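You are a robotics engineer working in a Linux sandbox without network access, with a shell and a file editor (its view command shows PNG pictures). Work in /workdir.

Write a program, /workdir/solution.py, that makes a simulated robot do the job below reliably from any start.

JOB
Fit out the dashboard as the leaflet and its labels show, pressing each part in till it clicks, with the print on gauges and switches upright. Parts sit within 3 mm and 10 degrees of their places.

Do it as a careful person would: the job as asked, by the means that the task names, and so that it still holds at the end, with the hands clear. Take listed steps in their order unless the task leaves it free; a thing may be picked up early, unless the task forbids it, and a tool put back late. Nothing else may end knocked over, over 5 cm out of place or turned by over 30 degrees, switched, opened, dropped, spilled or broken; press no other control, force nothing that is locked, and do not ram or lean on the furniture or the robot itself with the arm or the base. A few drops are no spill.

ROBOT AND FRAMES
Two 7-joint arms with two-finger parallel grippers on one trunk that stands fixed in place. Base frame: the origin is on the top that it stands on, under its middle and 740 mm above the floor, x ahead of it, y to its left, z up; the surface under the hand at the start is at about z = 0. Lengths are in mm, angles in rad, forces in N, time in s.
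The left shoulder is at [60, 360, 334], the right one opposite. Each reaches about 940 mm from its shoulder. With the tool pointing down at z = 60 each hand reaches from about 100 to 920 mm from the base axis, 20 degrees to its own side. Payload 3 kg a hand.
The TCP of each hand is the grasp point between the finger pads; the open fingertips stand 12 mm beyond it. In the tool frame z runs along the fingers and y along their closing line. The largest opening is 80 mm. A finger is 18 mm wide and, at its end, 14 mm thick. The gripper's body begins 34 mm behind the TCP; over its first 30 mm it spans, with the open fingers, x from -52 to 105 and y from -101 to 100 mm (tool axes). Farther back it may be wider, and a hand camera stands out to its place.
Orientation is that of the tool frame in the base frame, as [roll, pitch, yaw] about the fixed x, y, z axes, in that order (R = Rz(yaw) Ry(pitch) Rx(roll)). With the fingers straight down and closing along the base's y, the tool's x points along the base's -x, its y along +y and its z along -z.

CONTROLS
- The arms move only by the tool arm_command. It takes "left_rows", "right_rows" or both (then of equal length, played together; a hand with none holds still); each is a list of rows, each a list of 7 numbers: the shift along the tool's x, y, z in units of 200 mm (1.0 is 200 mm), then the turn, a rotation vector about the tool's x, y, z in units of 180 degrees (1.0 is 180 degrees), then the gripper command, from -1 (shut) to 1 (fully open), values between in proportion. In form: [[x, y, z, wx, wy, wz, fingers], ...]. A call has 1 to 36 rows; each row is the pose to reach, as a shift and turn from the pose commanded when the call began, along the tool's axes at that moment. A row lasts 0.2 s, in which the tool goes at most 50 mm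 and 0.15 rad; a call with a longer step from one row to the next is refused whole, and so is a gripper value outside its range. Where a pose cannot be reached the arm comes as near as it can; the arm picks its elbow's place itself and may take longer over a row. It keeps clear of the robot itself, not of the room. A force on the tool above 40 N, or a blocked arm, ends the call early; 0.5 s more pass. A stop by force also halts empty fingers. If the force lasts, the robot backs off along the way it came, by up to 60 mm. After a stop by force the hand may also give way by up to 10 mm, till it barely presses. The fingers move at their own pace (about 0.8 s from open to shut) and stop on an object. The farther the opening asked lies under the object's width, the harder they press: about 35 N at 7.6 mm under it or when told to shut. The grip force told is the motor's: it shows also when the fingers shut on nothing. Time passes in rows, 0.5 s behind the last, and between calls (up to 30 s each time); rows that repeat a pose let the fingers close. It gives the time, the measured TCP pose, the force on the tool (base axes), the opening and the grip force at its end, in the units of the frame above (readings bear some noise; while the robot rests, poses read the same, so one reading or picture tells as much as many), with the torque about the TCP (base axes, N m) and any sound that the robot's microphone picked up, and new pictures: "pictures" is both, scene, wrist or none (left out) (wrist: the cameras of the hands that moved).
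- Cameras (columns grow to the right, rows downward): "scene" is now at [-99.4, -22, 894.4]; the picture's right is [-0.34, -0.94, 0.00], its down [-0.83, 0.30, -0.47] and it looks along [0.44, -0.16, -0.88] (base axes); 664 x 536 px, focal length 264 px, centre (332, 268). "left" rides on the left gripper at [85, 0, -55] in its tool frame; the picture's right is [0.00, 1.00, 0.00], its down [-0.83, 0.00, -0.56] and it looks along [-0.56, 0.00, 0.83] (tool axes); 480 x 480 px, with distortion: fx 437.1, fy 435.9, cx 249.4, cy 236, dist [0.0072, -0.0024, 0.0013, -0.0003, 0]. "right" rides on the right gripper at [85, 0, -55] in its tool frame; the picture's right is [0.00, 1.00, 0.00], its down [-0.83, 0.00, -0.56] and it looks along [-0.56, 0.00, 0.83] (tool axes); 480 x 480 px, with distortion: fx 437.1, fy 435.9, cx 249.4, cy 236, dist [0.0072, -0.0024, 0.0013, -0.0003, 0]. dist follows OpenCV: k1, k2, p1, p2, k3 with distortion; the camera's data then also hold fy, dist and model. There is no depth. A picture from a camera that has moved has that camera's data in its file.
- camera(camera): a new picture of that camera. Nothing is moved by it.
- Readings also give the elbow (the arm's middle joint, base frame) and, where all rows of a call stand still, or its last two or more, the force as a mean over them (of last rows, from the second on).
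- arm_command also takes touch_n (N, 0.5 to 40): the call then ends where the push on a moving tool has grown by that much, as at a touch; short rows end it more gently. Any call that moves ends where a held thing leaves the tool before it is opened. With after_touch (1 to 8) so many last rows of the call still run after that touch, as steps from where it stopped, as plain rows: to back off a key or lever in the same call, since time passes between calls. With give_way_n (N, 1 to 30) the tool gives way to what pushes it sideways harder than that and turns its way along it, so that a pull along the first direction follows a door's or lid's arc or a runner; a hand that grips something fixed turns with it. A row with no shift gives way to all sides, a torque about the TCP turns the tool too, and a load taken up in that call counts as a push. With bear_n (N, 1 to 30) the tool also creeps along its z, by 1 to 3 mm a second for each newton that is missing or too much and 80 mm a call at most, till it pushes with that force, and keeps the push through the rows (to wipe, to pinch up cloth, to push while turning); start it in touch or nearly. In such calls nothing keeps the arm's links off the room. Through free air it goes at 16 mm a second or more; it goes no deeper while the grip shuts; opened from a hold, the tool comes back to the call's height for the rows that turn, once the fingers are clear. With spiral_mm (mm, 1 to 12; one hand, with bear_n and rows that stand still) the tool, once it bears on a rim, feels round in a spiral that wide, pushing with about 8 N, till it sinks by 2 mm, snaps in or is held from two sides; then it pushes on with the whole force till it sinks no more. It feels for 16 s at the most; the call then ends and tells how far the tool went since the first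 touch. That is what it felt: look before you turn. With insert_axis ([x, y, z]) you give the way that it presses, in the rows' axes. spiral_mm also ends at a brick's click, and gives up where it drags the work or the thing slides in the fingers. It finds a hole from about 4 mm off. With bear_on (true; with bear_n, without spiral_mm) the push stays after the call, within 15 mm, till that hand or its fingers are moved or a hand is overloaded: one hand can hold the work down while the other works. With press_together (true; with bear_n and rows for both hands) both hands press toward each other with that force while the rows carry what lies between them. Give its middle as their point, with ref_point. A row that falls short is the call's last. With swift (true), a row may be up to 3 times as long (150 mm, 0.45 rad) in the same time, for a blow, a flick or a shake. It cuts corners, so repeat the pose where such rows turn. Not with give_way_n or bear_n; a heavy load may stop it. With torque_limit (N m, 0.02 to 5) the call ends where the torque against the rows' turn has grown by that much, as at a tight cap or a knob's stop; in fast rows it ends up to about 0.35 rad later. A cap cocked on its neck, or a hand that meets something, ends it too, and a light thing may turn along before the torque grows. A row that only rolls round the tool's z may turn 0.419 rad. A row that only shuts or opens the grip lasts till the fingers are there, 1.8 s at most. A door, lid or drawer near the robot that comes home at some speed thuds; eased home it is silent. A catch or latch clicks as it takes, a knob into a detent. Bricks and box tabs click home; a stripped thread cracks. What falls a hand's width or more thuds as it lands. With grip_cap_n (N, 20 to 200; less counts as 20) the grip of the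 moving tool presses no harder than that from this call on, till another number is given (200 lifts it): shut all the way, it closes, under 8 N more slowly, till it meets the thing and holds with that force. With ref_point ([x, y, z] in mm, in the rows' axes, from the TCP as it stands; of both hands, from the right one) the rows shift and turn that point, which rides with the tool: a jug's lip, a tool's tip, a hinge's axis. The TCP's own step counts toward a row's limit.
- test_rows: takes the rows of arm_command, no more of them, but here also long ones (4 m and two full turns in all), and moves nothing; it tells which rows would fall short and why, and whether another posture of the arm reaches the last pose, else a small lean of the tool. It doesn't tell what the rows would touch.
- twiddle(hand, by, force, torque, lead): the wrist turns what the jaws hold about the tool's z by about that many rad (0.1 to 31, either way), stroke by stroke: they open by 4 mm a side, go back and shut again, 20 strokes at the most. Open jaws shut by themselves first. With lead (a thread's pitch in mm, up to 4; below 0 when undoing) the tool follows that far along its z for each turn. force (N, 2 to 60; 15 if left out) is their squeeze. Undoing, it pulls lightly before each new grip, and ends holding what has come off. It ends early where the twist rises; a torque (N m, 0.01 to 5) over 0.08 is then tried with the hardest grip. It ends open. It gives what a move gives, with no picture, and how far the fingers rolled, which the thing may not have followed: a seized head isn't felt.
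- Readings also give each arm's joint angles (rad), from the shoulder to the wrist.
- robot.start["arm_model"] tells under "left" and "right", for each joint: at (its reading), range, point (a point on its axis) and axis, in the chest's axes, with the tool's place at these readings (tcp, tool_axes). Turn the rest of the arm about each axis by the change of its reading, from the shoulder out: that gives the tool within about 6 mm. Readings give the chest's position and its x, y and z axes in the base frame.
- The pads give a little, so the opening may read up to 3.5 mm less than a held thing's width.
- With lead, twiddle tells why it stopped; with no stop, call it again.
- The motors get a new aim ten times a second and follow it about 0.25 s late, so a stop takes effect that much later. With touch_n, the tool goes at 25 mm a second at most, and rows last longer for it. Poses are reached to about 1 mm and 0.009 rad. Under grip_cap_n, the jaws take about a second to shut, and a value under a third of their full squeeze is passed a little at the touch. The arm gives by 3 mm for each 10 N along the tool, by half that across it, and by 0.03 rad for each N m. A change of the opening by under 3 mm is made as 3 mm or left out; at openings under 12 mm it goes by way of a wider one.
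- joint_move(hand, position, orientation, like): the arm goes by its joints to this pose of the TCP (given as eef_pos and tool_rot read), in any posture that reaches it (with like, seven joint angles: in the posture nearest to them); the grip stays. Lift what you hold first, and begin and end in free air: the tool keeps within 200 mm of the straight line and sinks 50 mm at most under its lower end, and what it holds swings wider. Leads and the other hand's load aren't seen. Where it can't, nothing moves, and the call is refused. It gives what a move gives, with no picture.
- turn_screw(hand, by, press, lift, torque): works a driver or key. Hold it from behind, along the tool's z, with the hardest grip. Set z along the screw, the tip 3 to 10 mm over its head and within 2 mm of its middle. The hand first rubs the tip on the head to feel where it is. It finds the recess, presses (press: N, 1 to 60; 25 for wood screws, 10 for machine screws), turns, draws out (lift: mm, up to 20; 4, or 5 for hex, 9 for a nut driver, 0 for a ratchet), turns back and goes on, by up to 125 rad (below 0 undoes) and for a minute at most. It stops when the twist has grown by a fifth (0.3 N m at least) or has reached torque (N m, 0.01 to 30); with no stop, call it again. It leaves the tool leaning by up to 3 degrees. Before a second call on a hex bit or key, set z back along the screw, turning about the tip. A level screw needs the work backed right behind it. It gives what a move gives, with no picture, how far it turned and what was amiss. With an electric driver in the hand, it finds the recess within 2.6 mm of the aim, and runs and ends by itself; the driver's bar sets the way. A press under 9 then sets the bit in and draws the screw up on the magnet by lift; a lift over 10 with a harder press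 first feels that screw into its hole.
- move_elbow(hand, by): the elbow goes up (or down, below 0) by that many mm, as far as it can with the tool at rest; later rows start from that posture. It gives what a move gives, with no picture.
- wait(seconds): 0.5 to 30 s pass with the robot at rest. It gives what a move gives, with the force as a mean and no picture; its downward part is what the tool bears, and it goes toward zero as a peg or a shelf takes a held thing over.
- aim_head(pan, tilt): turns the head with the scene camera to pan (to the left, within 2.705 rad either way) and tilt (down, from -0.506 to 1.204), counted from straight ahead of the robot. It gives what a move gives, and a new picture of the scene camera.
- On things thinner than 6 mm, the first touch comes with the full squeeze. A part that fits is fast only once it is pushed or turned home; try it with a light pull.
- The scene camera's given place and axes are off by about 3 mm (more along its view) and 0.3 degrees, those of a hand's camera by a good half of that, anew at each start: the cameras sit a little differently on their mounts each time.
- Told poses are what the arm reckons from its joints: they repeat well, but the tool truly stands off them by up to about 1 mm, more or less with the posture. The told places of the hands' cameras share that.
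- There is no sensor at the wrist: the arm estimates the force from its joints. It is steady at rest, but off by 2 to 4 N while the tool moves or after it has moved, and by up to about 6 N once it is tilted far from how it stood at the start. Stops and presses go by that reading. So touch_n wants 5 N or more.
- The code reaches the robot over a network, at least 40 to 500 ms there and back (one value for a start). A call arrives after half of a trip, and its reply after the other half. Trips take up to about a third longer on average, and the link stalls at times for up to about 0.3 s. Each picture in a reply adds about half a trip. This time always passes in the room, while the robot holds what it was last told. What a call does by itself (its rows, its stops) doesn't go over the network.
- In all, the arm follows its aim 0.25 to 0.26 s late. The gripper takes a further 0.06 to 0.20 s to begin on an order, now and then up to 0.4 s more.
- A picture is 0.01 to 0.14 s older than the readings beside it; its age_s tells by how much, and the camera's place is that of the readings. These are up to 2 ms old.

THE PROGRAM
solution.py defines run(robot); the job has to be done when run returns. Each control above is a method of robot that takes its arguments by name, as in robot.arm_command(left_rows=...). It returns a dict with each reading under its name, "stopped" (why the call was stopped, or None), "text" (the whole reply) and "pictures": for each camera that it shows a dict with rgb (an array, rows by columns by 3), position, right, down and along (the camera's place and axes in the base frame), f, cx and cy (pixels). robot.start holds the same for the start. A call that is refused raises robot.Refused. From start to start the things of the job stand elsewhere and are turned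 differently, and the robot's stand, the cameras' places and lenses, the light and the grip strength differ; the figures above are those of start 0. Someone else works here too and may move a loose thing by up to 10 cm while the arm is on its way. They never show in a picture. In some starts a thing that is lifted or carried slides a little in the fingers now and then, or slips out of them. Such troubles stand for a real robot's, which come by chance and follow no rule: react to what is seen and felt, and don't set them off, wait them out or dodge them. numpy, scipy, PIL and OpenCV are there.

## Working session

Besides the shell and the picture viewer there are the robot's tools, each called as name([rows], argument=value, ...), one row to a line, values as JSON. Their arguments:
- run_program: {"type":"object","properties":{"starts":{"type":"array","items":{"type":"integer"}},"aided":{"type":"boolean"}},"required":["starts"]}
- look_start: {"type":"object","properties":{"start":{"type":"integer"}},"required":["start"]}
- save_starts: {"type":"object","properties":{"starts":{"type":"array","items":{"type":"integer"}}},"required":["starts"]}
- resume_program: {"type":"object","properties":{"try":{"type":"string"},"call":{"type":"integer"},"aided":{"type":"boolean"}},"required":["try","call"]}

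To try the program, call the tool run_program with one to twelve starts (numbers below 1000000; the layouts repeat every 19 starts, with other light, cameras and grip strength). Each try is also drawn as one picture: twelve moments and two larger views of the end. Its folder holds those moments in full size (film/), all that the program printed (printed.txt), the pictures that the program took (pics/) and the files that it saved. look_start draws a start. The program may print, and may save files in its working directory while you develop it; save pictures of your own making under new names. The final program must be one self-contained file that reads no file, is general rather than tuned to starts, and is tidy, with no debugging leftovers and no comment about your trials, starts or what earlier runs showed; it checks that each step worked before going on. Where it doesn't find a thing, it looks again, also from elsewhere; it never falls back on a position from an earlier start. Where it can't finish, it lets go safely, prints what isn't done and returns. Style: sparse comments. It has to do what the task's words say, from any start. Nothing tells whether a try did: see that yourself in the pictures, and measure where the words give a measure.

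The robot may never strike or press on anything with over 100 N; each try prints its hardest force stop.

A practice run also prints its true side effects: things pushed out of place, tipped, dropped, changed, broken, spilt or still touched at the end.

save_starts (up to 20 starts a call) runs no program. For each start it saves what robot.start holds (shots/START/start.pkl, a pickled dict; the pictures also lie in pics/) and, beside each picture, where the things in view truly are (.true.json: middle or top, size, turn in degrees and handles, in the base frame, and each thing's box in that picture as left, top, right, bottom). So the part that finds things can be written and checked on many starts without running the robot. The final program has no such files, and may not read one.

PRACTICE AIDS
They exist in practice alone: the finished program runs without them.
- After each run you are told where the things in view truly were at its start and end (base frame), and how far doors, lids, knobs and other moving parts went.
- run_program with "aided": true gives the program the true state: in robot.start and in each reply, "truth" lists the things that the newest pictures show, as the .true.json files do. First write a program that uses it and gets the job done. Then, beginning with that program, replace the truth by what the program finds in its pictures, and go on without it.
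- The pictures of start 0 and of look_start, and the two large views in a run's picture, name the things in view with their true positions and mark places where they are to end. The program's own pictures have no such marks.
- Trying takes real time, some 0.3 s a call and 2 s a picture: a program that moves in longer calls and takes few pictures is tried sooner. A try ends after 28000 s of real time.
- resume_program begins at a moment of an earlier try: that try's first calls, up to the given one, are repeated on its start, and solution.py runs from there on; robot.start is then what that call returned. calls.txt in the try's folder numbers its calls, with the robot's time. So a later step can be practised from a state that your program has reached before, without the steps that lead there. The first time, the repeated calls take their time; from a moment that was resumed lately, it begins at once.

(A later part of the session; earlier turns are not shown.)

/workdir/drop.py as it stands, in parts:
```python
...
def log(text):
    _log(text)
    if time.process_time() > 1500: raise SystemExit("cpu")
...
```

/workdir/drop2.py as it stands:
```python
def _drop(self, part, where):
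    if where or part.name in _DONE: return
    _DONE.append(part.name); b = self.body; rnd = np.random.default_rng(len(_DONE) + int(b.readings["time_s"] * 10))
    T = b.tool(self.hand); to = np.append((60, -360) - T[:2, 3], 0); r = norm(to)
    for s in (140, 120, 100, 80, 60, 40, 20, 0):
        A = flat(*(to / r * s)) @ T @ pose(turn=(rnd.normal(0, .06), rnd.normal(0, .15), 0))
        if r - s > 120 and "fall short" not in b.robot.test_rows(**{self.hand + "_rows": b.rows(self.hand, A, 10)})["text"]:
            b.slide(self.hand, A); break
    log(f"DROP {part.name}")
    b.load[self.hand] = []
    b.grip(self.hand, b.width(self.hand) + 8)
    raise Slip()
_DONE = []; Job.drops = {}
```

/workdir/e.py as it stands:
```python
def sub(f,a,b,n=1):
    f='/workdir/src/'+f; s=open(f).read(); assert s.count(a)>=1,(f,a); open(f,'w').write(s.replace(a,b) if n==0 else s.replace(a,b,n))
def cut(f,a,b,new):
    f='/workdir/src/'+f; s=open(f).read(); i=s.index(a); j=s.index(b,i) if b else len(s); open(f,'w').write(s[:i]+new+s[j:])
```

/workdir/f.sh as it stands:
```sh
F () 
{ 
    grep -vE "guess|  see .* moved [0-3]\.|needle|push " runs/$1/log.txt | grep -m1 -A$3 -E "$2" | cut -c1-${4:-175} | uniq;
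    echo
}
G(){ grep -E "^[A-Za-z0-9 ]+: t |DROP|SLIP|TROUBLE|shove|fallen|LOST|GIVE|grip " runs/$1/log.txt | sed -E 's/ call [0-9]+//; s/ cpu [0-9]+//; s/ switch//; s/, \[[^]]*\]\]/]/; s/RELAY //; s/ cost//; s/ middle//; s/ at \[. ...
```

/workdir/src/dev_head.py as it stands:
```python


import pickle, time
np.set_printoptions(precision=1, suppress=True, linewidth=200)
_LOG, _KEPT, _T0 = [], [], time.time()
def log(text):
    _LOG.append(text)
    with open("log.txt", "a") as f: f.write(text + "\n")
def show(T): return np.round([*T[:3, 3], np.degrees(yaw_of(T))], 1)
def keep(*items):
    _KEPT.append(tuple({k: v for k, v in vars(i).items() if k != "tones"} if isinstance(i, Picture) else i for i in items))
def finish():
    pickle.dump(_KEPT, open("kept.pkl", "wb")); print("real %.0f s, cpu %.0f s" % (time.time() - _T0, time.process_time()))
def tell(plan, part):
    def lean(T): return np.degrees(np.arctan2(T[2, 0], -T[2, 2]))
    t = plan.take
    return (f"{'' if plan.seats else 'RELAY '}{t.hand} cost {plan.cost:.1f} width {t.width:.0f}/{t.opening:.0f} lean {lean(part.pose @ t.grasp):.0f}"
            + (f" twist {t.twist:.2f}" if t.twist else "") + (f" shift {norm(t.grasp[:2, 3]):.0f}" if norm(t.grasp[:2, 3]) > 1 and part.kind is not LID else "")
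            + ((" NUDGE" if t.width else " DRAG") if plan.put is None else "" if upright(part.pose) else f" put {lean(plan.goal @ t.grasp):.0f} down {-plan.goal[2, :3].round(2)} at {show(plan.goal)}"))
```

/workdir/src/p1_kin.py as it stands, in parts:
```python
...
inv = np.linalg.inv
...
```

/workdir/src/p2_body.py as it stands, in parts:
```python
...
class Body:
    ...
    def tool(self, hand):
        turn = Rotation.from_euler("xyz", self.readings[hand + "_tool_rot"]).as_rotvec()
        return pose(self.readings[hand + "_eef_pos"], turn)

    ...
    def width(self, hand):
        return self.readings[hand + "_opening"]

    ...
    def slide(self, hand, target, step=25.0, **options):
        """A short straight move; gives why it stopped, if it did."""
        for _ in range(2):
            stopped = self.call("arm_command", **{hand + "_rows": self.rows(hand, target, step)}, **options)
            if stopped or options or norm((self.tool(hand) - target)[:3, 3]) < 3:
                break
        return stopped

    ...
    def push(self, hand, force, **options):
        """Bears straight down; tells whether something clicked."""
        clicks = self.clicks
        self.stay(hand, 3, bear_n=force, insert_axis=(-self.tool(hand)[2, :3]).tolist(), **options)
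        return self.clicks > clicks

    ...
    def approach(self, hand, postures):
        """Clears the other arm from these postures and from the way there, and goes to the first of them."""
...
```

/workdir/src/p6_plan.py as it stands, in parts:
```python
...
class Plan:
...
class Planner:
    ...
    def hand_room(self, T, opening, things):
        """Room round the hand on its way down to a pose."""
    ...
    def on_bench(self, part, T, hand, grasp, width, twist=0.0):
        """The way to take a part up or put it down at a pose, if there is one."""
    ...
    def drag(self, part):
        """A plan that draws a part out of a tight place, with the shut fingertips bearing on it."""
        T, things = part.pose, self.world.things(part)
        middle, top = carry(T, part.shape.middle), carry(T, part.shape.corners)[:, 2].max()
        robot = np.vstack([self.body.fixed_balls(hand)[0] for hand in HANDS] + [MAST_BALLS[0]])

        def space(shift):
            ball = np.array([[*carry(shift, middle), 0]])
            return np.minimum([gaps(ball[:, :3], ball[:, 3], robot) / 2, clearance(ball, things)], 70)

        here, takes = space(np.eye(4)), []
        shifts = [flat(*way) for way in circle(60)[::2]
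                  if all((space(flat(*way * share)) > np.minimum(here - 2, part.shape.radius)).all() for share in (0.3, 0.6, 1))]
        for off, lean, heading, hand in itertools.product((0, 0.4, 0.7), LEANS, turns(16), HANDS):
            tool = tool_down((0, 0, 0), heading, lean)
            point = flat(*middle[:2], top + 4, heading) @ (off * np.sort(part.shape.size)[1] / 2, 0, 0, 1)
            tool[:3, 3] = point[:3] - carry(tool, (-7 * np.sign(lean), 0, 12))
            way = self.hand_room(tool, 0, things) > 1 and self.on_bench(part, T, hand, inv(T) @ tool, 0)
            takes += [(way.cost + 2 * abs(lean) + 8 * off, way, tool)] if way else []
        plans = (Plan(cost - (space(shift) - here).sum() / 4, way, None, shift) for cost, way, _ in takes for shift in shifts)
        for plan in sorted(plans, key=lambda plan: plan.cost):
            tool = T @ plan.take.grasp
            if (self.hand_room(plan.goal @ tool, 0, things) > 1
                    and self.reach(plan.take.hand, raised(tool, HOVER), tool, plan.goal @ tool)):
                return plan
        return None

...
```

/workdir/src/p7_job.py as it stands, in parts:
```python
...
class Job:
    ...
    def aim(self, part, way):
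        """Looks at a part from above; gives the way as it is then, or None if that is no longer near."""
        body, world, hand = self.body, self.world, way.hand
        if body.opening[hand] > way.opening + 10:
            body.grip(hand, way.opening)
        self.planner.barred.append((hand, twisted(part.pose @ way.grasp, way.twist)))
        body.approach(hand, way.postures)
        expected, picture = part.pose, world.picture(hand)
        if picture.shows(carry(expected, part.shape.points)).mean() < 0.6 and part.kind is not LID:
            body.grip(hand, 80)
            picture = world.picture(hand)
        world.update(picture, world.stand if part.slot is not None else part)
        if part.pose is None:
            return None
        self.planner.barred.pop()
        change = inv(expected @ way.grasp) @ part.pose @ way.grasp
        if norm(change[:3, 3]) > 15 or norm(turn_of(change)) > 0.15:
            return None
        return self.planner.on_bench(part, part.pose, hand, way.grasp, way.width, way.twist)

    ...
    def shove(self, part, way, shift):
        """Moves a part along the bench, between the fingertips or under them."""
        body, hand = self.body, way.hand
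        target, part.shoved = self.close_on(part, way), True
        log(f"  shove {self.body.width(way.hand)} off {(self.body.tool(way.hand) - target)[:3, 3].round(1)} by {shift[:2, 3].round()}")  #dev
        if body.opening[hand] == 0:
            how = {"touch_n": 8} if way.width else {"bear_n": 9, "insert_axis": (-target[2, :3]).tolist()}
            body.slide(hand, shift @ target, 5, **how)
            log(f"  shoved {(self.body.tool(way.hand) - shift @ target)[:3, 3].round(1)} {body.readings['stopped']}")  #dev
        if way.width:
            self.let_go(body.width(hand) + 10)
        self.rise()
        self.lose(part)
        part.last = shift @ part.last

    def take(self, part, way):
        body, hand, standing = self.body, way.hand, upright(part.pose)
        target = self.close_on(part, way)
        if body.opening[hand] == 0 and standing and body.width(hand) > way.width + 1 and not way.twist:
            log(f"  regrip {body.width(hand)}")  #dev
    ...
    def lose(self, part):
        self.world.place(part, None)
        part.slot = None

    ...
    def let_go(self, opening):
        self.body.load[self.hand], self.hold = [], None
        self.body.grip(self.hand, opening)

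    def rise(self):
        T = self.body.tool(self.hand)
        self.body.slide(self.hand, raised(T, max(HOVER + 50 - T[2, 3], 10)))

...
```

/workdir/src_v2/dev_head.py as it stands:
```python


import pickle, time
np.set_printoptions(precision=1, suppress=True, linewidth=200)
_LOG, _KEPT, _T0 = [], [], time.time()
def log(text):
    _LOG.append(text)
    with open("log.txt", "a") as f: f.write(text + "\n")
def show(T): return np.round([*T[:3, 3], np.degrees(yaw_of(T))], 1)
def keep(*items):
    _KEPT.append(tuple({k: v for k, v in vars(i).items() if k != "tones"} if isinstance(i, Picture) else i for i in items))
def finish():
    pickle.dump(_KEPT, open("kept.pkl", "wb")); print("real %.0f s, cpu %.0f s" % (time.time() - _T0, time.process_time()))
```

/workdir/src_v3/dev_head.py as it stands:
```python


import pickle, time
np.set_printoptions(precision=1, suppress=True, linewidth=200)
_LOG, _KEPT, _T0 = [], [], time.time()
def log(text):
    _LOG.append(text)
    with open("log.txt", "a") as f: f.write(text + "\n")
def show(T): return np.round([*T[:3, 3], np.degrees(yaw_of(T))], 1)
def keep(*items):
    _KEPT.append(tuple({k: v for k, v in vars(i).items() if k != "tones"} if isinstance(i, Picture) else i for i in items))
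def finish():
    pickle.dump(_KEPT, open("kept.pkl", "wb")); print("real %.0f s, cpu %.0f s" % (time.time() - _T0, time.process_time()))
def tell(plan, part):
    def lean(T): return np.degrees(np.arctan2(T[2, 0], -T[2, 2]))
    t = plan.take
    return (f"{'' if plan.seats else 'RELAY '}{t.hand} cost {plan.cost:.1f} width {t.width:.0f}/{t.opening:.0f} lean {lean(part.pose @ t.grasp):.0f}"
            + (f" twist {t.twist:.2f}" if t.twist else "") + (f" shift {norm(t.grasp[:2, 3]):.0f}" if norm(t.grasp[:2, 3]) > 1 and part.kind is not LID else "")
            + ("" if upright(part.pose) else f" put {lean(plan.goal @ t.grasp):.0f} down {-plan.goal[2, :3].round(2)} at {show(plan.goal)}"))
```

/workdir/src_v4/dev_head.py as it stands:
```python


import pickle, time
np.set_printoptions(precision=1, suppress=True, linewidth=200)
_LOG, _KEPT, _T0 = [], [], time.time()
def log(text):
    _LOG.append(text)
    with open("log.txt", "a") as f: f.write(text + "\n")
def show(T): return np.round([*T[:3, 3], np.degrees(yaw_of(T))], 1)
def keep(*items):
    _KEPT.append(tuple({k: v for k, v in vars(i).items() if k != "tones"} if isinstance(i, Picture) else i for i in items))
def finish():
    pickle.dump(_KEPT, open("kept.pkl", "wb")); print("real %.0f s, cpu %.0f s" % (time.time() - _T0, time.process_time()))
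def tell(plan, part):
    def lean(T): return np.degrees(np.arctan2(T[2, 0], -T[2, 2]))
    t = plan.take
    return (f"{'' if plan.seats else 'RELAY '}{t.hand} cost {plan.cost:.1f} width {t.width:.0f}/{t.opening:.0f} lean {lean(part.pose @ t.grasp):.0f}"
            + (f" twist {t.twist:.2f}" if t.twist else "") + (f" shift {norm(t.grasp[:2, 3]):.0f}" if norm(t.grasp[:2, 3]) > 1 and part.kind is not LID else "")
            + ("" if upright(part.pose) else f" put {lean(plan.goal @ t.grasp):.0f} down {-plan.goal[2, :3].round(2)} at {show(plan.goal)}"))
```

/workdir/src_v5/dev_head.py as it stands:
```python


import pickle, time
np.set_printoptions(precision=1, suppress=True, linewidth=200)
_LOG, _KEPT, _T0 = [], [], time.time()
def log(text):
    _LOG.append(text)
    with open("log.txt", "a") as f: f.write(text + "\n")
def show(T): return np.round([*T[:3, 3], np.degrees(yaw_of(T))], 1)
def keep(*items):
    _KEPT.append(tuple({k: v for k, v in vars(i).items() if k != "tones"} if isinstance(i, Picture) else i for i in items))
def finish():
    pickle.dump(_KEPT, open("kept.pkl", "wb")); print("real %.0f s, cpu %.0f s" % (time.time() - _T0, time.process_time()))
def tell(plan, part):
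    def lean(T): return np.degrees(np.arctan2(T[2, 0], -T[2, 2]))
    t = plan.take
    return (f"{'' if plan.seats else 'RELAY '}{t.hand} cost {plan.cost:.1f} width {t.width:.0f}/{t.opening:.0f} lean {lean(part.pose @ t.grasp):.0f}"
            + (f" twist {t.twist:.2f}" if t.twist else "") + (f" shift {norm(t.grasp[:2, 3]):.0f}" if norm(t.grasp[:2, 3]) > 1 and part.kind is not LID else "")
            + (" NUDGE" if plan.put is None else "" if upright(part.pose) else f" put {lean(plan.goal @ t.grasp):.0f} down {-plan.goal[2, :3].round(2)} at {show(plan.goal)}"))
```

```bash
cd /workdir && python - <<'EOF'
from e import *
sub('p6_plan.py','''            way = self.hand_room(tool, 0, things) > 1 and self.on_bench(part, T, hand, inv(T) @ tool, 0)
            takes += [(way.cost + 2 * abs(lean) + 8 * off, way, tool)] if way else []
        plans = (Plan(cost - (space(shift) - here).sum() / 4, way, None, shift) for cost, way, _ in takes for shift in shifts)
''','''            room = self.hand_room(tool, 0, things)
            way = room > 1 and self.on_bench(part, T, hand, inv(T) @ tool, 0)
            takes += [(way.cost + 2 * abs(lean) + 8 * off + 25 / room, way)] if way else []
        plans = (Plan(cost - (space(shift) - here).sum() / 4, way, None, shift) for cost, way in takes for shift in shifts)
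''')
sub('p7_job.py','''        body.approach(hand, way.postures)
        expected, picture''','''        body.approach(hand, way.postures)
        if not way.width:
            return way
        expected, picture''')
cut('p7_job.py','''        if body.opening[hand] == 0:
            how =''','''        self.rise()
        self.lose(part)
        part.last = shift''','''        if way.width:
            if body.opening[hand] == 0:
                body.slide(hand, shift @ target, 5, touch_n=8)
            self.let_go(body.width(hand) + 10)
        else:
            body.push(hand, 8)
            log(f"  bears {(self.body.tool(way.hand) - target)[:3, 3].round(1)} {body.readings['stopped']}")  #dev
            body.slide(hand, shift @ body.tool(hand), 5, bear_n=8, insert_axis=(-target[2, :3]).tolist())
        log(f"  shoved {(self.body.tool(way.hand) - shift @ target)[:3, 3].round(1)} {body.readings['stopped']}")  #dev
''')
EOF
sed -i 's/DROP|SLIP/DROP|bears|SLIP/' f.sh; sed -n '/def shove/,/def take/p' src/p7_job.py; (cat drop.py drop2.py only.py; echo 'ONLY=("ANCHOR","HORN","PUMP")') | python probe.py; python - <<'EOF'
import cv2,glob,numpy as np
fs=sorted(glob.glob('/workdir/runs/041_start90/pics/*.png'),key=lambda f:int(f.split('/')[-1].split('_')[0]))
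print([f.split('/')[-1] for f in fs[8:20]])
cv2.imwrite('/workdir/v/a.png',np.hstack([cv2.resize(cv2.imread(f),(400,400)) for f in fs[12:16]]))
EOF
```

```text
    def shove(self, part, way, shift):
        """Moves a part along the bench, between the fingertips or under them."""
        body, hand = self.body, way.hand
        target, part.shoved = self.close_on(part, way), True
        log(f"  shove {self.body.width(way.hand)} off {(self.body.tool(way.hand) - target)[:3, 3].round(1)} by {shift[:2, 3].round()}")  #dev
        if way.width:
            if body.opening[hand] == 0:
                body.slide(hand, shift @ target, 5, touch_n=8)
            self.let_go(body.width(hand) + 10)
        else:
            body.push(hand, 8)
            log(f"  bears {(self.body.tool(way.hand) - target)[:3, 3].round(1)} {body.readings['stopped']}")  #dev
            body.slide(hand, shift @ body.tool(hand), 5, bear_n=8, insert_axis=(-target[2, :3]).tolist())
        log(f"  shoved {(self.body.tool(way.hand) - shift @ target)[:3, 3].round(1)} {body.readings['stopped']}")  #dev
        self.rise()
        self.lose(part)
        part.last = shift @ part.last

    def take(self, part, way):
['141_left.png', '144_left.png', '161_left.png', '165_left.png', '167_left.png', '171_left.png', '173_left.png', '181_right.png', '183_right.png', '192_left.png', '195_left.png', '199_left.png']
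```

View /workdir/v/a.png

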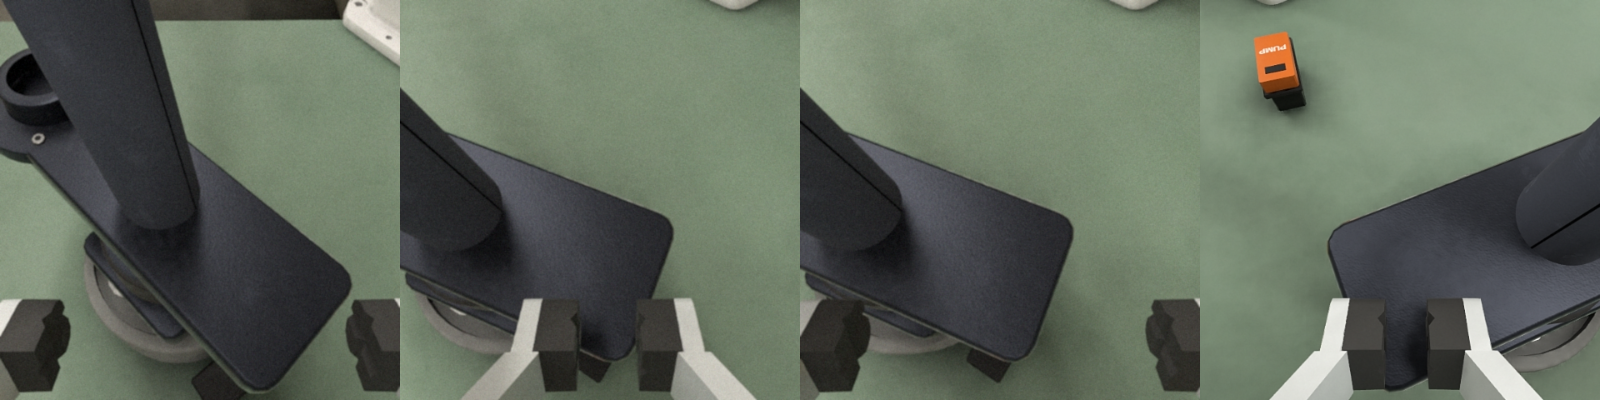

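```bash
cd /workdir; ls; wc -l src/*.py; cat src/build.py 2>/dev/null || cat build.py
```

```text
anom.sh
ba.pkl
build.py
dev.py
drop.py
drop2.py
e.py
f.sh
found0.pkl
found19.pkl
kin.py
lib0.py
m1.py
m2.py
m3.py
o1.txt
o2.txt
only.py
pics
pl.pkl
pp.pkl
pr1.py
probe.py
px.py
runs
sheet.py
shots
solution.py
src
src_v1
src_v2
src_v3
src_v4
src_v5
start0
t1.py
t10.py
t11.py
t12.py
t13.py
t14.py
t15.py
t16.py
t17.py
t18.py
t19.py
t2.py
t20.py
t21.py
t22.py
t23.py
t24.py
t25.py
t26.py
t27.py
t28.py
t29.py
t3.py
t30.py
t31.py
t32.py
t33.py
t34.py
t35.py
t36.py
t4.py
t5.py
t6.py
t7.py
t8.py
t9.py
v
xbase.py
   19 src/dev_head.py
  191 src/p1_kin.py
  267 src/p2_body.py
  196 src/p3_shapes.py
  224 src/p4_picture.py
  314 src/p5_world.py
  246 src/p6_plan.py
  391 src/p7_job.py
 1848 total
import sys,glob
src=''.join(open(f).read() for f in sorted(glob.glob('/workdir/src/p*.py')))
if 'final' in sys.argv:
    src=''.join(l for l in src.splitlines(True) if not l.rstrip().endswith('#dev'))
else: src+=open('/workdir/src/dev_head.py').read()
open('/workdir/solution.py','w').write(src); compile(src,'s','exec')
```

```bash
cd /workdir; cat src/p1_kin.py src/p2_body.py
```

```text
"""Fits out the dashboard: gauges, switches, fuses, fuse cover, outlet, stop button and cap.

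Lengths are in mm, angles in rad. A pose is a 4 x 4 matrix in the base frame. The frame of a part
has its origin in the middle of its foot, z up and y toward the top of its print.
"""
import copy
import itertools
from dataclasses import dataclass

import cv2
import numpy as np
from scipy.optimize import linear_sum_assignment
from scipy.spatial import ConvexHull
from scipy.spatial.transform import Rotation
from scipy.stats import theilslopes

HANDS = ("left", "right")
OTHER = {"left": "right", "right": "left"}
UP = np.array([0.0, 0.0, 1.0])
inv = np.linalg.inv
norm = np.linalg.norm


class Trouble(Exception):
    """A step did not work."""


class Slip(Exception):
    """The held part has left the hand."""


# ---------------------------------------------------------------- poses

def pose(position=(0, 0, 0), turn=(0, 0, 0)):
    T = np.eye(4)
    T[:3, :3] = Rotation.from_rotvec(turn).as_matrix()
    T[:3, 3] = position
    return T


def flat(x, y, z=0.0, yaw=0.0):
    return pose((x, y, z), (0, 0, yaw))


def raised(T, height):
    return flat(0, 0, height) @ T


def carry(T, points):
    return np.asarray(points, float) @ T[:3, :3].T + T[:3, 3]


def yaw_of(T):
    return np.arctan2(T[1, 0], T[0, 0])


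def turn_of(T):
    return Rotation.from_matrix(T[:3, :3]).as_rotvec()


def upright(T):
    return T[2, 2] > 0.8


def wrap(angle):
    return (angle + np.pi) % (2 * np.pi) - np.pi


def tool_down(position, heading, lean=0.0):
    """Tool pose whose camera looks toward heading; a lean above 0 steepens its view."""
    return flat(*position, heading) @ pose(turn=(0, np.pi + lean, 0))


# ---------------------------------------------------------------- arm model

def spin(axis, angles):
    K = np.cross(np.eye(3), axis)
    angles = np.asarray(angles)[..., None, None]
    return np.eye(3) + np.sin(angles) * K + (1 - np.cos(angles)) * (K @ K)


def angle_about(axis, a, b):
    return np.arctan2(np.cross(a, b) @ axis, np.sum(a * b, -1) - (a @ axis) * (b @ axis))


def two_turns(first, second, a, b, sign):
    """Angles about two square axes with spin(first) @ spin(second) @ a = b; nan where none."""
    s, t = b @ first, a @ second
    rest = np.sum(b * b, -1) - s * s - t * t
    out = sign * np.sqrt(np.where(rest >= 0, rest, np.nan))
    mid = s[:, None] * first + t[:, None] * second + out[:, None] * np.cross(first, second)
    return angle_about(first, mid, b), angle_about(second, a, mid)


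def turned(R, v):
    return (R @ v[..., None])[..., 0]


PALM_BALLS = ([(0, y, -66, 33) for y in (-68, -34, 0, 34, 68)]
              + [(85, 0, -62, 28), (55, 0, -85, 24), (-33, 0, -58, 23)])
WRIST_BALLS = [(0, 0, -125, 45), (0, 0, -170, 45), (0, 0, -215, 48), (0, 0, -258, 44)]
MAST_BALLS = np.array([(0, 0, 20, 52), (0, 0, 62, 38)]
                      + [(x, y, 95, 14) for x in range(-100, 61, 20) for y in (-14, 14)]
                      + [(18 - 0.19 * z, 0, z, 36) for z in range(140, 900, 45)], float)


def gaps(centres, radii, balls):
    """Least distance from each set of balls to other balls."""
    square = (np.sum(centres ** 2, -1)[..., None] + np.sum(balls[..., None, :, :3] ** 2, -1)
              - 2 * centres @ balls[..., :3].swapaxes(-1, -2))
    return (np.sqrt(abs(square)) - radii[:, None] - balls[..., None, :, 3]).min((-1, -2))


class Arm:
    """Kinematics of one arm, and its shape as balls."""

    def __init__(self, model, chest):
        self.at = np.array(model["at"])
        self.low, self.high = np.array(model["range"]).T
        self.axis = np.array(model["axis"])
        self.axis /= norm(self.axis, axis=1, keepdims=True)
        self.point = np.array(model["point"]) + chest
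        self.tool = pose(np.array(model["tcp"]) + chest,
                         Rotation.from_matrix(np.array(model["tool_axes"]).T).as_rotvec())
        a, p = self.axis, self.point
        self.shoulder, elbow, wrist = p[1], p[3], p[4]
        back = a[4] * np.sign(a[4] @ (elbow - wrist))
        side = np.sign(a[0][2])
        balls = [(0, (*p[0][:2], z), r) for z, r in ((20, 80), (80, 72), (140, 60), (200, 60))]
        balls += [(0, p[0] * (1, 1, 0) + (-80, 0, 50), 75)]
        balls += [(1, p[1] + s * a[1], 62) for s in (-65, 0, 65)]
        balls += [(1, p[1] - 70 * UP - 35 * side * a[1], 60)]
        balls += [(2, p[1] + s * (p[2] - p[1]), 62) for s in (0.3, 0.5, 0.7, 0.9)]
        balls += [(3, elbow + s * a[3], 60) for s in (-55, 0, 55)]
        balls += [(4, wrist + s * back, 60) for s in (340, 280, 225)]
        balls += [(5, wrist + s * back + 78 * side * a[5], r) for s, r in ((190, 38), (140, 34), (90, 34))]
        balls += [(5, wrist + 75 * side * a[5], 52), (6, wrist, 52)]
        balls += [(7, carry(self.tool, b[:3]), b[3]) for b in PALM_BALLS + WRIST_BALLS]
        self.link, self.centre, self.radius = (np.array(c) for c in zip(*balls))

    def links(self, Q):
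        R, t = [np.tile(np.eye(3), (len(Q), 1, 1))], [np.zeros((len(Q), 3))]
        for j in range(7):
            S = spin(self.axis[j], Q[:, j] - self.at[j])
            t.append(t[-1] + turned(R[-1], self.point[j] - S @ self.point[j]))
            R.append(R[-1] @ S)
        return np.stack(R, 1), np.stack(t, 1)

    def shape(self, Q):
        """Ball centres and tool poses of these postures."""
        R, t = self.links(np.atleast_2d(Q))
        T = np.tile(np.eye(4), (len(R), 1, 1))
        T[:, :3, :3], T[:, :3, 3] = R[:, 7], t[:, 7]
        return turned(R[:, self.link], self.centre) + t[:, self.link], T @ self.tool

    def balls(self, q):
        return np.column_stack([self.shape(q)[0][0], self.radius])

    def own_room(self, centres):
        """Room to spare between the arm and itself or the camera mast."""
        link, radius = self.link, self.radius
        balls = np.concatenate([centres, np.tile(radius[:, None], (len(centres), 1, 1))], 2)
        palm = np.flatnonzero(link == 7)[:len(PALM_BALLS)]
        pairs = ((link >= 5, link <= 1, 32), (link == 7, link == 2, 28), (palm, np.isin(link, (4, 5)), 5))
        found = [gaps(centres[:, a], radius[a], balls[:, b]) - margin for a, b, margin in pairs]
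        return np.min(found + [gaps(centres[:, link > 1], radius[link > 1], MAST_BALLS) - 3], 0)

    def postures(self, T):
        """The postures that reach a tool pose, swept over the last joint."""
        a, p, shoulder = self.axis, self.point, self.shoulder
        last = np.tile(np.arange(self.low[6], self.high[6], 0.03) - self.at[6], 4)
        wrist_side, shoulder_side = np.repeat([[1, 1, -1, -1], [1, -1, 1, -1]], len(last) // 4, 1)
        G = T @ inv(self.tool)
        undo = spin(a[6], -last)
        R6 = G[:3, :3] @ undo
        reach = shoulder - carry(G, p[6] + undo @ (p[4] - p[6]))
        upper, fore = (v - (v @ a[3]) * a[3] for v in (shoulder - p[3], p[4] - p[3]))
        cos = (upper @ upper + fore @ fore - np.sum(reach ** 2, 1)) / (2 * norm(upper) * norm(fore))
        elbow = angle_about(a[3], fore, upper) - np.arccos(np.where(abs(cos) <= 1, cos, np.nan))
        seen = spin(a[3], -elbow) @ (shoulder - p[3]) + p[3] - p[4]
        fifth, sixth = two_turns(a[4], a[5], turned(R6.swapaxes(1, 2), reach), seen, wrist_side)
        R3 = R6 @ spin(a[5], -sixth) @ spin(a[4], -fifth) @ spin(a[3], -elbow)
        first, second = two_turns(a[0], a[1], np.tile(a[2], (len(last), 1)), R3 @ a[2], shoulder_side)
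        rest = spin(a[1], -second) @ spin(a[0], -first) @ R3
        third = angle_about(a[2], a[3], rest @ a[3])
        Q = np.column_stack([first, second, third, elbow, fifth, sixth, last]) + self.at
        Q = self.low + (Q - self.low) % (2 * np.pi)
        return Q[(Q <= self.high).all(1)]

    def slack(self, Q):
        return np.minimum(Q - self.low, self.high - Q).min(-1)


# ---------------------------------------------------------------- obstacles and motion

def box(T, size, centre=(0, 0, 0)):
    return inv(T @ pose(centre)), np.array(size) / 2


def box_gaps(centres, radii, boxes):
    """Least distance from each set of balls to the boxes."""
    least = np.full(centres.shape[:-2], np.inf)
    for back, half in boxes:
        d = abs(carry(back, centres)) - half
        d = norm(np.maximum(d, 0), axis=-1) + np.minimum(d.max(-1), 0)
        least = np.minimum(least, (d - radii).min(-1))
    return least


def finger_balls(opening):
    one = np.array([(x, 7, z, 7) for x in (-3, 3) for z in (5, -4)] + [(0, 12, -15, 10), (0, 17, -27, 11)], float)
    one[:, 1] += opening / 2
    return np.vstack([one, one * (1, -1, 1, 1)])


def tool_balls(opening):
    """The fingers and the underside of the hand, more finely than the arm's balls."""
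    under = ([(x, y, -46, 12) for x in (-14, 14) for y in range(-90, 91, 20)]
             + [(x, y, -50, 12) for x in (-40, 76, 94) for y in (-10, 10)])
    return np.vstack([finger_balls(opening), under])


REAR_BALLS = np.array([(0, y, -70, 33) for y in (-68, -34, 0, 34, 68)]
                      + [(-30, 0, -65, 23), (0, 0, -105, 52), (0, 0, -150, 48)], float)


class Body:
    """The robot: its readings, and moves that keep clear of the room."""

    def __init__(self, robot):
        self.robot = robot
        self.readings = dict(robot.start)
        chest = np.array(self.readings["chest position"])
        self.arm = {h: Arm(self.readings["arm_model"][h], chest) for h in HANDS}
        self.opening = {h: self.readings[h + "_opening"] for h in HANDS}
        self.load = {h: [] for h in HANDS}
        self.bumps = {h: [] for h in HANDS}
        self.resting, self.clicks, self.pops = {}, 0, 0
        self.walls, self.tall, self.low = [], [], []
        self.random = np.random.default_rng(0)

    def call(self, name, **arguments):
        reply = getattr(self.robot, name)(**arguments)
        before = {h: self.joints(h) for h in HANDS}  #dev
        self.readings.update(reply)
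        self.calls = getattr(self, "calls", 0) + 1  #dev
        for h in HANDS:  #dev
            if name == "arm_command" and norm(self.joints(h) - before[h]) > 0.5: log(f"    drift {h} {(self.joints(h) - before[h]).round(2).tolist()}")  #dev
            if "like" in arguments and h == arguments["hand"] and norm(self.joints(h) - arguments["like"]) > 0.5: log(f"    unlike {h} {(self.joints(h) - arguments['like']).round(2).tolist()}")  #dev
        for line in reply["text"].splitlines():  #dev
            if line.startswith("heard") and line != "heard: snap" or "left the tool" in line or "passed its limit" in line or "block" in line or "slid" in line: log("    ! " + name + " " + line[:200])  #dev
        heard = " ".join(line for line in reply["text"].splitlines() if line.startswith("heard"))
        self.clicks += "snap" in heard or "click" in heard
        self.pops += "pop" in heard
        stopped = reply.get("stopped") or ""
        for hand in HANDS:
            if self.load[hand] and ("left the tool" in stopped or self.width(hand) < 2):
                self.load[hand] = []
                raise Slip()
        return stopped

    def tool(self, hand):
        turn = Rotation.from_euler("xyz", self.readings[hand + "_tool_rot"]).as_rotvec()
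        return pose(self.readings[hand + "_eef_pos"], turn)

    def joints(self, hand):
        return np.array(self.readings[hand + "_joint angles"])

    def width(self, hand):
        return self.readings[hand + "_opening"]

    def balls(self, hand):
        return self.arm[hand].balls(self.joints(hand))

    def rows(self, hand, target, step):
        change = inv(self.tool(hand)) @ target
        shift, turn = change[:3, 3], turn_of(change)
        count = min(int(max(norm(shift) / step, norm(turn) / 0.1)) + 1, 33)
        fingers = float(np.clip(self.opening[hand] / 40 - 1, -1, 1))
        return [[*(shift * k / count / 200).tolist(), *(turn * k / count / np.pi).tolist(), fingers]
                for k in range(1, count + 1)]

    def slide(self, hand, target, step=25.0, **options):
        """A short straight move; gives why it stopped, if it did."""
        for _ in range(2):
            stopped = self.call("arm_command", **{hand + "_rows": self.rows(hand, target, step)}, **options)
            if stopped or options or norm((self.tool(hand) - target)[:3, 3]) < 3:
                break
        return stopped

    def stay(self, hand, count=1, **options):
        rows = self.rows(hand, self.tool(hand), 1.0) * count
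        return self.call("arm_command", **{hand + "_rows": rows}, **options)

    def grip(self, hand, opening):
        self.opening[hand] = opening
        self.stay(hand, 2)

    def push(self, hand, force, **options):
        """Bears straight down; tells whether something clicked."""
        clicks = self.clicks
        self.stay(hand, 3, bear_n=force, insert_axis=(-self.tool(hand)[2, :3]).tolist(), **options)
        return self.clicks > clicks

    def room(self, hand, Q, other, moving=False):
        """Room to spare at these postures; a moving arm keeps well above the low things too."""
        arm = self.arm[hand]
        centres, T = arm.shape(Q)
        free, radius = centres[:, arm.link > 1], arm.radius[arm.link > 1]
        found = [arm.own_room(centres), gaps(free, radius, other) - 33,
                 box_gaps(free, radius, self.walls) - 50, box_gaps(free, radius, self.tall) - 10 - 12 * moving,
                 (free[..., 2] - radius).min(1) - 8]
        if moving:
            tips = np.vstack([finger_balls(self.opening[hand])[[0, 6]] + (0, 0, 0, 8), *self.load[hand]])
            ends = tips[:, :3] @ T[:, :3, :3].swapaxes(1, 2) + T[:, None, :3, 3]
            found += [box_gaps(np.hstack([free, ends]), np.append(radius, tips[:, 3]), self.tall + self.low) - 15,
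                      gaps(ends, tips[:, 3], np.vstack([other, self.fixed_balls(hand)])) - 22,
                      gaps(ends, tips[:, 3], MAST_BALLS) - 5, -300 * T[:, 2, 2] - 60, 620 - T[:, 2, 3]]
            found += [200 * (norm(Q - bump, axis=1) - 0.3) for bump in self.bumps[hand]]
        return np.min(found, 0)

    def fixed_balls(self, hand):
        """What stays in place of an arm however it turns."""
        arm = self.arm[hand]
        return np.vstack([self.balls(hand)[arm.link == 0], (*arm.shoulder, 62)])

    def reach(self, hand, poses):
        """Cost and postures of the best way to run through nearby tool poses; None if there is none."""
        arm, other = self.arm[hand], self.fixed_balls(OTHER[hand])
        ways, cost = None, 0
        for T in reversed(poses):
            Q = arm.postures(T)
            Q = Q[(arm.slack(Q) > 0.08) & (Q[:, 3] > 0.62)]
            if ways is not None and len(Q):
                step = norm(ways[0][:, None] - Q, axis=2)
                Q, cost = Q[step.argmin(1)], cost + np.where(step.min(1) < 0.9, 0, np.inf)
            if not len(Q):
                return None
            spare = self.room(hand, Q, other)
            strain = (0.5 * Q[:, 2] ** 2 + 0.5 * Q[:, 4] ** 2 + 2 * np.exp(-arm.slack(Q) / 0.15)
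                      + 2 * np.exp((0.62 - Q[:, 3]) / 0.2) + 2 * np.exp(-abs(spare) / 12))
            cost = cost + np.where(spare > 0, strain / len(poses), np.inf)
            keep = np.isfinite(cost)
            if not keep.any():
                return None
            ways, cost = [W[keep] for W in [Q] + (ways or [])], cost[keep]
        best = cost.argmin()
        return cost[best], np.array([W[best] for W in ways])

    def route(self, hand, goal):
        """Postures from here to the goal with free straight runs of the joints between them."""
        arm, start, other = self.arm[hand], self.joints(hand), self.balls(OTHER[hand])
        if self.room(hand, goal, other)[0] < -5:
            raise Trouble(f"no room for the {hand} arm")
        tight = np.minimum(self.room(hand, np.array([start, goal]), other, True) - 4, 0)

        def free(a, b):
            Q = np.linspace(a, b, int(norm(b - a) / 0.04) + 2)
            away = np.array([norm(Q - start, axis=1), norm(Q - goal, axis=1)])
            allowed = (tight[:, None] * np.clip(1.5 - away / 0.5, 0, 1)).min(0)
            return (self.room(hand, Q, other, True) >= allowed).all()

        if free(start, goal):
            return [goal]
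        trees = [[[start]], [[goal]]]
        for attempt in range(1500):
            mine, theirs = trees[attempt % 2], trees[1 - attempt % 2]
            aim = start + self.random.random() * (goal - start) + self.random.normal(0, 0.25 + attempt / 600, 7)
            aim = np.clip(aim, arm.low + 0.08, arm.high - 0.08)
            near = min(mine, key=lambda way: norm(way[-1] - aim))
            aim = near[-1] + (aim - near[-1]) * min(1, 0.8 / norm(aim - near[-1]))
            if not free(near[-1], aim):
                continue
            mine.append(near + [aim])
            facing = min(theirs, key=lambda way: norm(way[-1] - aim))
            if free(aim, facing[-1]):
                way = (mine[-1] + facing[::-1])[::-1 if attempt % 2 else 1]
                short = [0]
                while short[-1] < len(way) - 1:
                    here = short[-1]
                    short.append(next(k for k in range(len(way) - 1, here, -1)
                                      if k == here + 1 or free(way[here], way[k])))
                return [way[k] for k in short[1:]]
        raise Trouble(f"no free way for the {hand} arm")

    def swing(self, hand, goal, first):
        """Runs the joints to a posture, in pieces over which the tool goes nearly straight; tells if they got there."""
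        arm, start = self.arm[hand], self.joints(hand)
        poses = arm.shape(np.linspace(start, goal, 11))[1]
        path = poses[:, :3, 3]
        bow = norm(path - np.linspace(path[0], path[-1], 11), axis=1).max()
        if bow > 90 or path[:, 2].min() < min(path[0, 2], path[-1, 2]) - 25:
            return self.swing(hand, (start + goal) / 2, first) and self.swing(hand, goal, first)
        turn = Rotation.from_matrix(poses[-1, :3, :3]).as_euler("xyz")
        try:
            stopped = self.call("joint_move", hand=hand, position=path[-1].tolist(),
                                orientation=turn.tolist(), like=goal.tolist())
        except self.robot.Refused:
            log(f"    refused {hand} {start.round(2).tolist()} {goal.round(2).tolist()}")  #dev
            other = self.joints(OTHER[hand])
            if first:
                self.make_way(OTHER[hand], np.vstack([arm.balls(start), arm.balls(goal)]), 200)
            if norm(self.joints(OTHER[hand]) - other) < 0.05:
                any(self.slide(hand, T, 30) for T in poses[2:7:2])
            return False
        if stopped:
            ahead = goal - self.joints(hand)
            self.bumps[hand].append(self.joints(hand) + 0.3 * ahead / max(norm(ahead), 0.3))
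            raise Trouble(f"the {hand} arm met something")
        return norm(self.joints(hand) - goal) < 0.8

    def travel(self, hand, goal, first=True):
        """Takes an arm to a posture; the other gives way if this one comes first."""
        target = self.arm[hand].shape(goal)[1][0]
        for attempt in range(6):
            off = inv(self.tool(hand)) @ target
            if norm(off[:3, 3]) < 4 and norm(turn_of(off)) < 0.03 and norm(self.joints(hand) - goal) < 1 + attempt / 2:
                return
            all(self.swing(hand, q, first) for q in self.route(hand, goal))
        raise Trouble(f"the {hand} arm does not get there")

    def rests(self, hand):
        """Postures in free air ahead of the shoulders, with the tool about down."""
        arm = self.arm[hand]
        Q = self.random.uniform((-2, -0.9, -1, 1.0, -0.6, -0.4, -2), (2, 0.7, 1, 2.9, 0.6, 0.4, 2), (6000, 7))
        Q[:, 5] += np.pi - Q[:, 1] - Q[:, 3]
        x, _, z = arm.shape(Q)[1][:, :3, 3].T
        Q = Q[(arm.slack(Q) > 0.15) & (x > 100) & (z > 200)]
        return Q[self.room(hand, Q, self.fixed_balls(OTHER[hand]), True) > 8][:500]

    def make_way(self, hand, balls, margin=70.0):
        """Folds an arm away from the given balls, unless it is as well where it is."""
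        arm, here = self.arm[hand], self.joints(hand)
        if hand not in self.resting:
            self.resting[hand] = self.rests(hand)
        Q = self.resting[hand]
        Q = np.vstack([here, Q[self.room(hand, Q, self.balls(OTHER[hand]), True) > 5]])
        centres = arm.shape(Q)[0]
        gap = np.array([gaps(centres[:, arm.link == k], arm.radius[arm.link == k], balls) for k in range(1, 8)])
        cost = norm(np.maximum(margin - gap, 0), axis=0) + 10 * np.maximum(40 - gap.min(0), 0) + 6 * norm(Q - here, axis=1)
        for k in cost.argsort()[:3]:
            try:
                return self.travel(hand, Q[k], False)
            except Trouble:
                continue

    def approach(self, hand, postures):
        """Clears the other arm from these postures and from the way there, and goes to the first of them."""
        arm, other = self.arm[hand], OTHER[hand]
        passing = np.linspace(self.joints(hand), postures[0], 5)[1:-1]
        there, between = (np.vstack([arm.balls(q)[arm.link > 1] for q in Q]) for Q in (postures, passing))
        balls = np.vstack([there, between * (1, 1, 1, 0.3)])
        if gaps(balls[:, :3], balls[:, 3], self.balls(other)[arm.link > 0]) < 55:
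            self.make_way(other, balls)
        if gaps(there[:, :3], there[:, 3], self.balls(other)[arm.link > 0]) < 40:
            self.make_way(hand, self.balls(other)[arm.link > 1], 200)
            self.make_way(other, there)
        self.travel(hand, postures[0])
```

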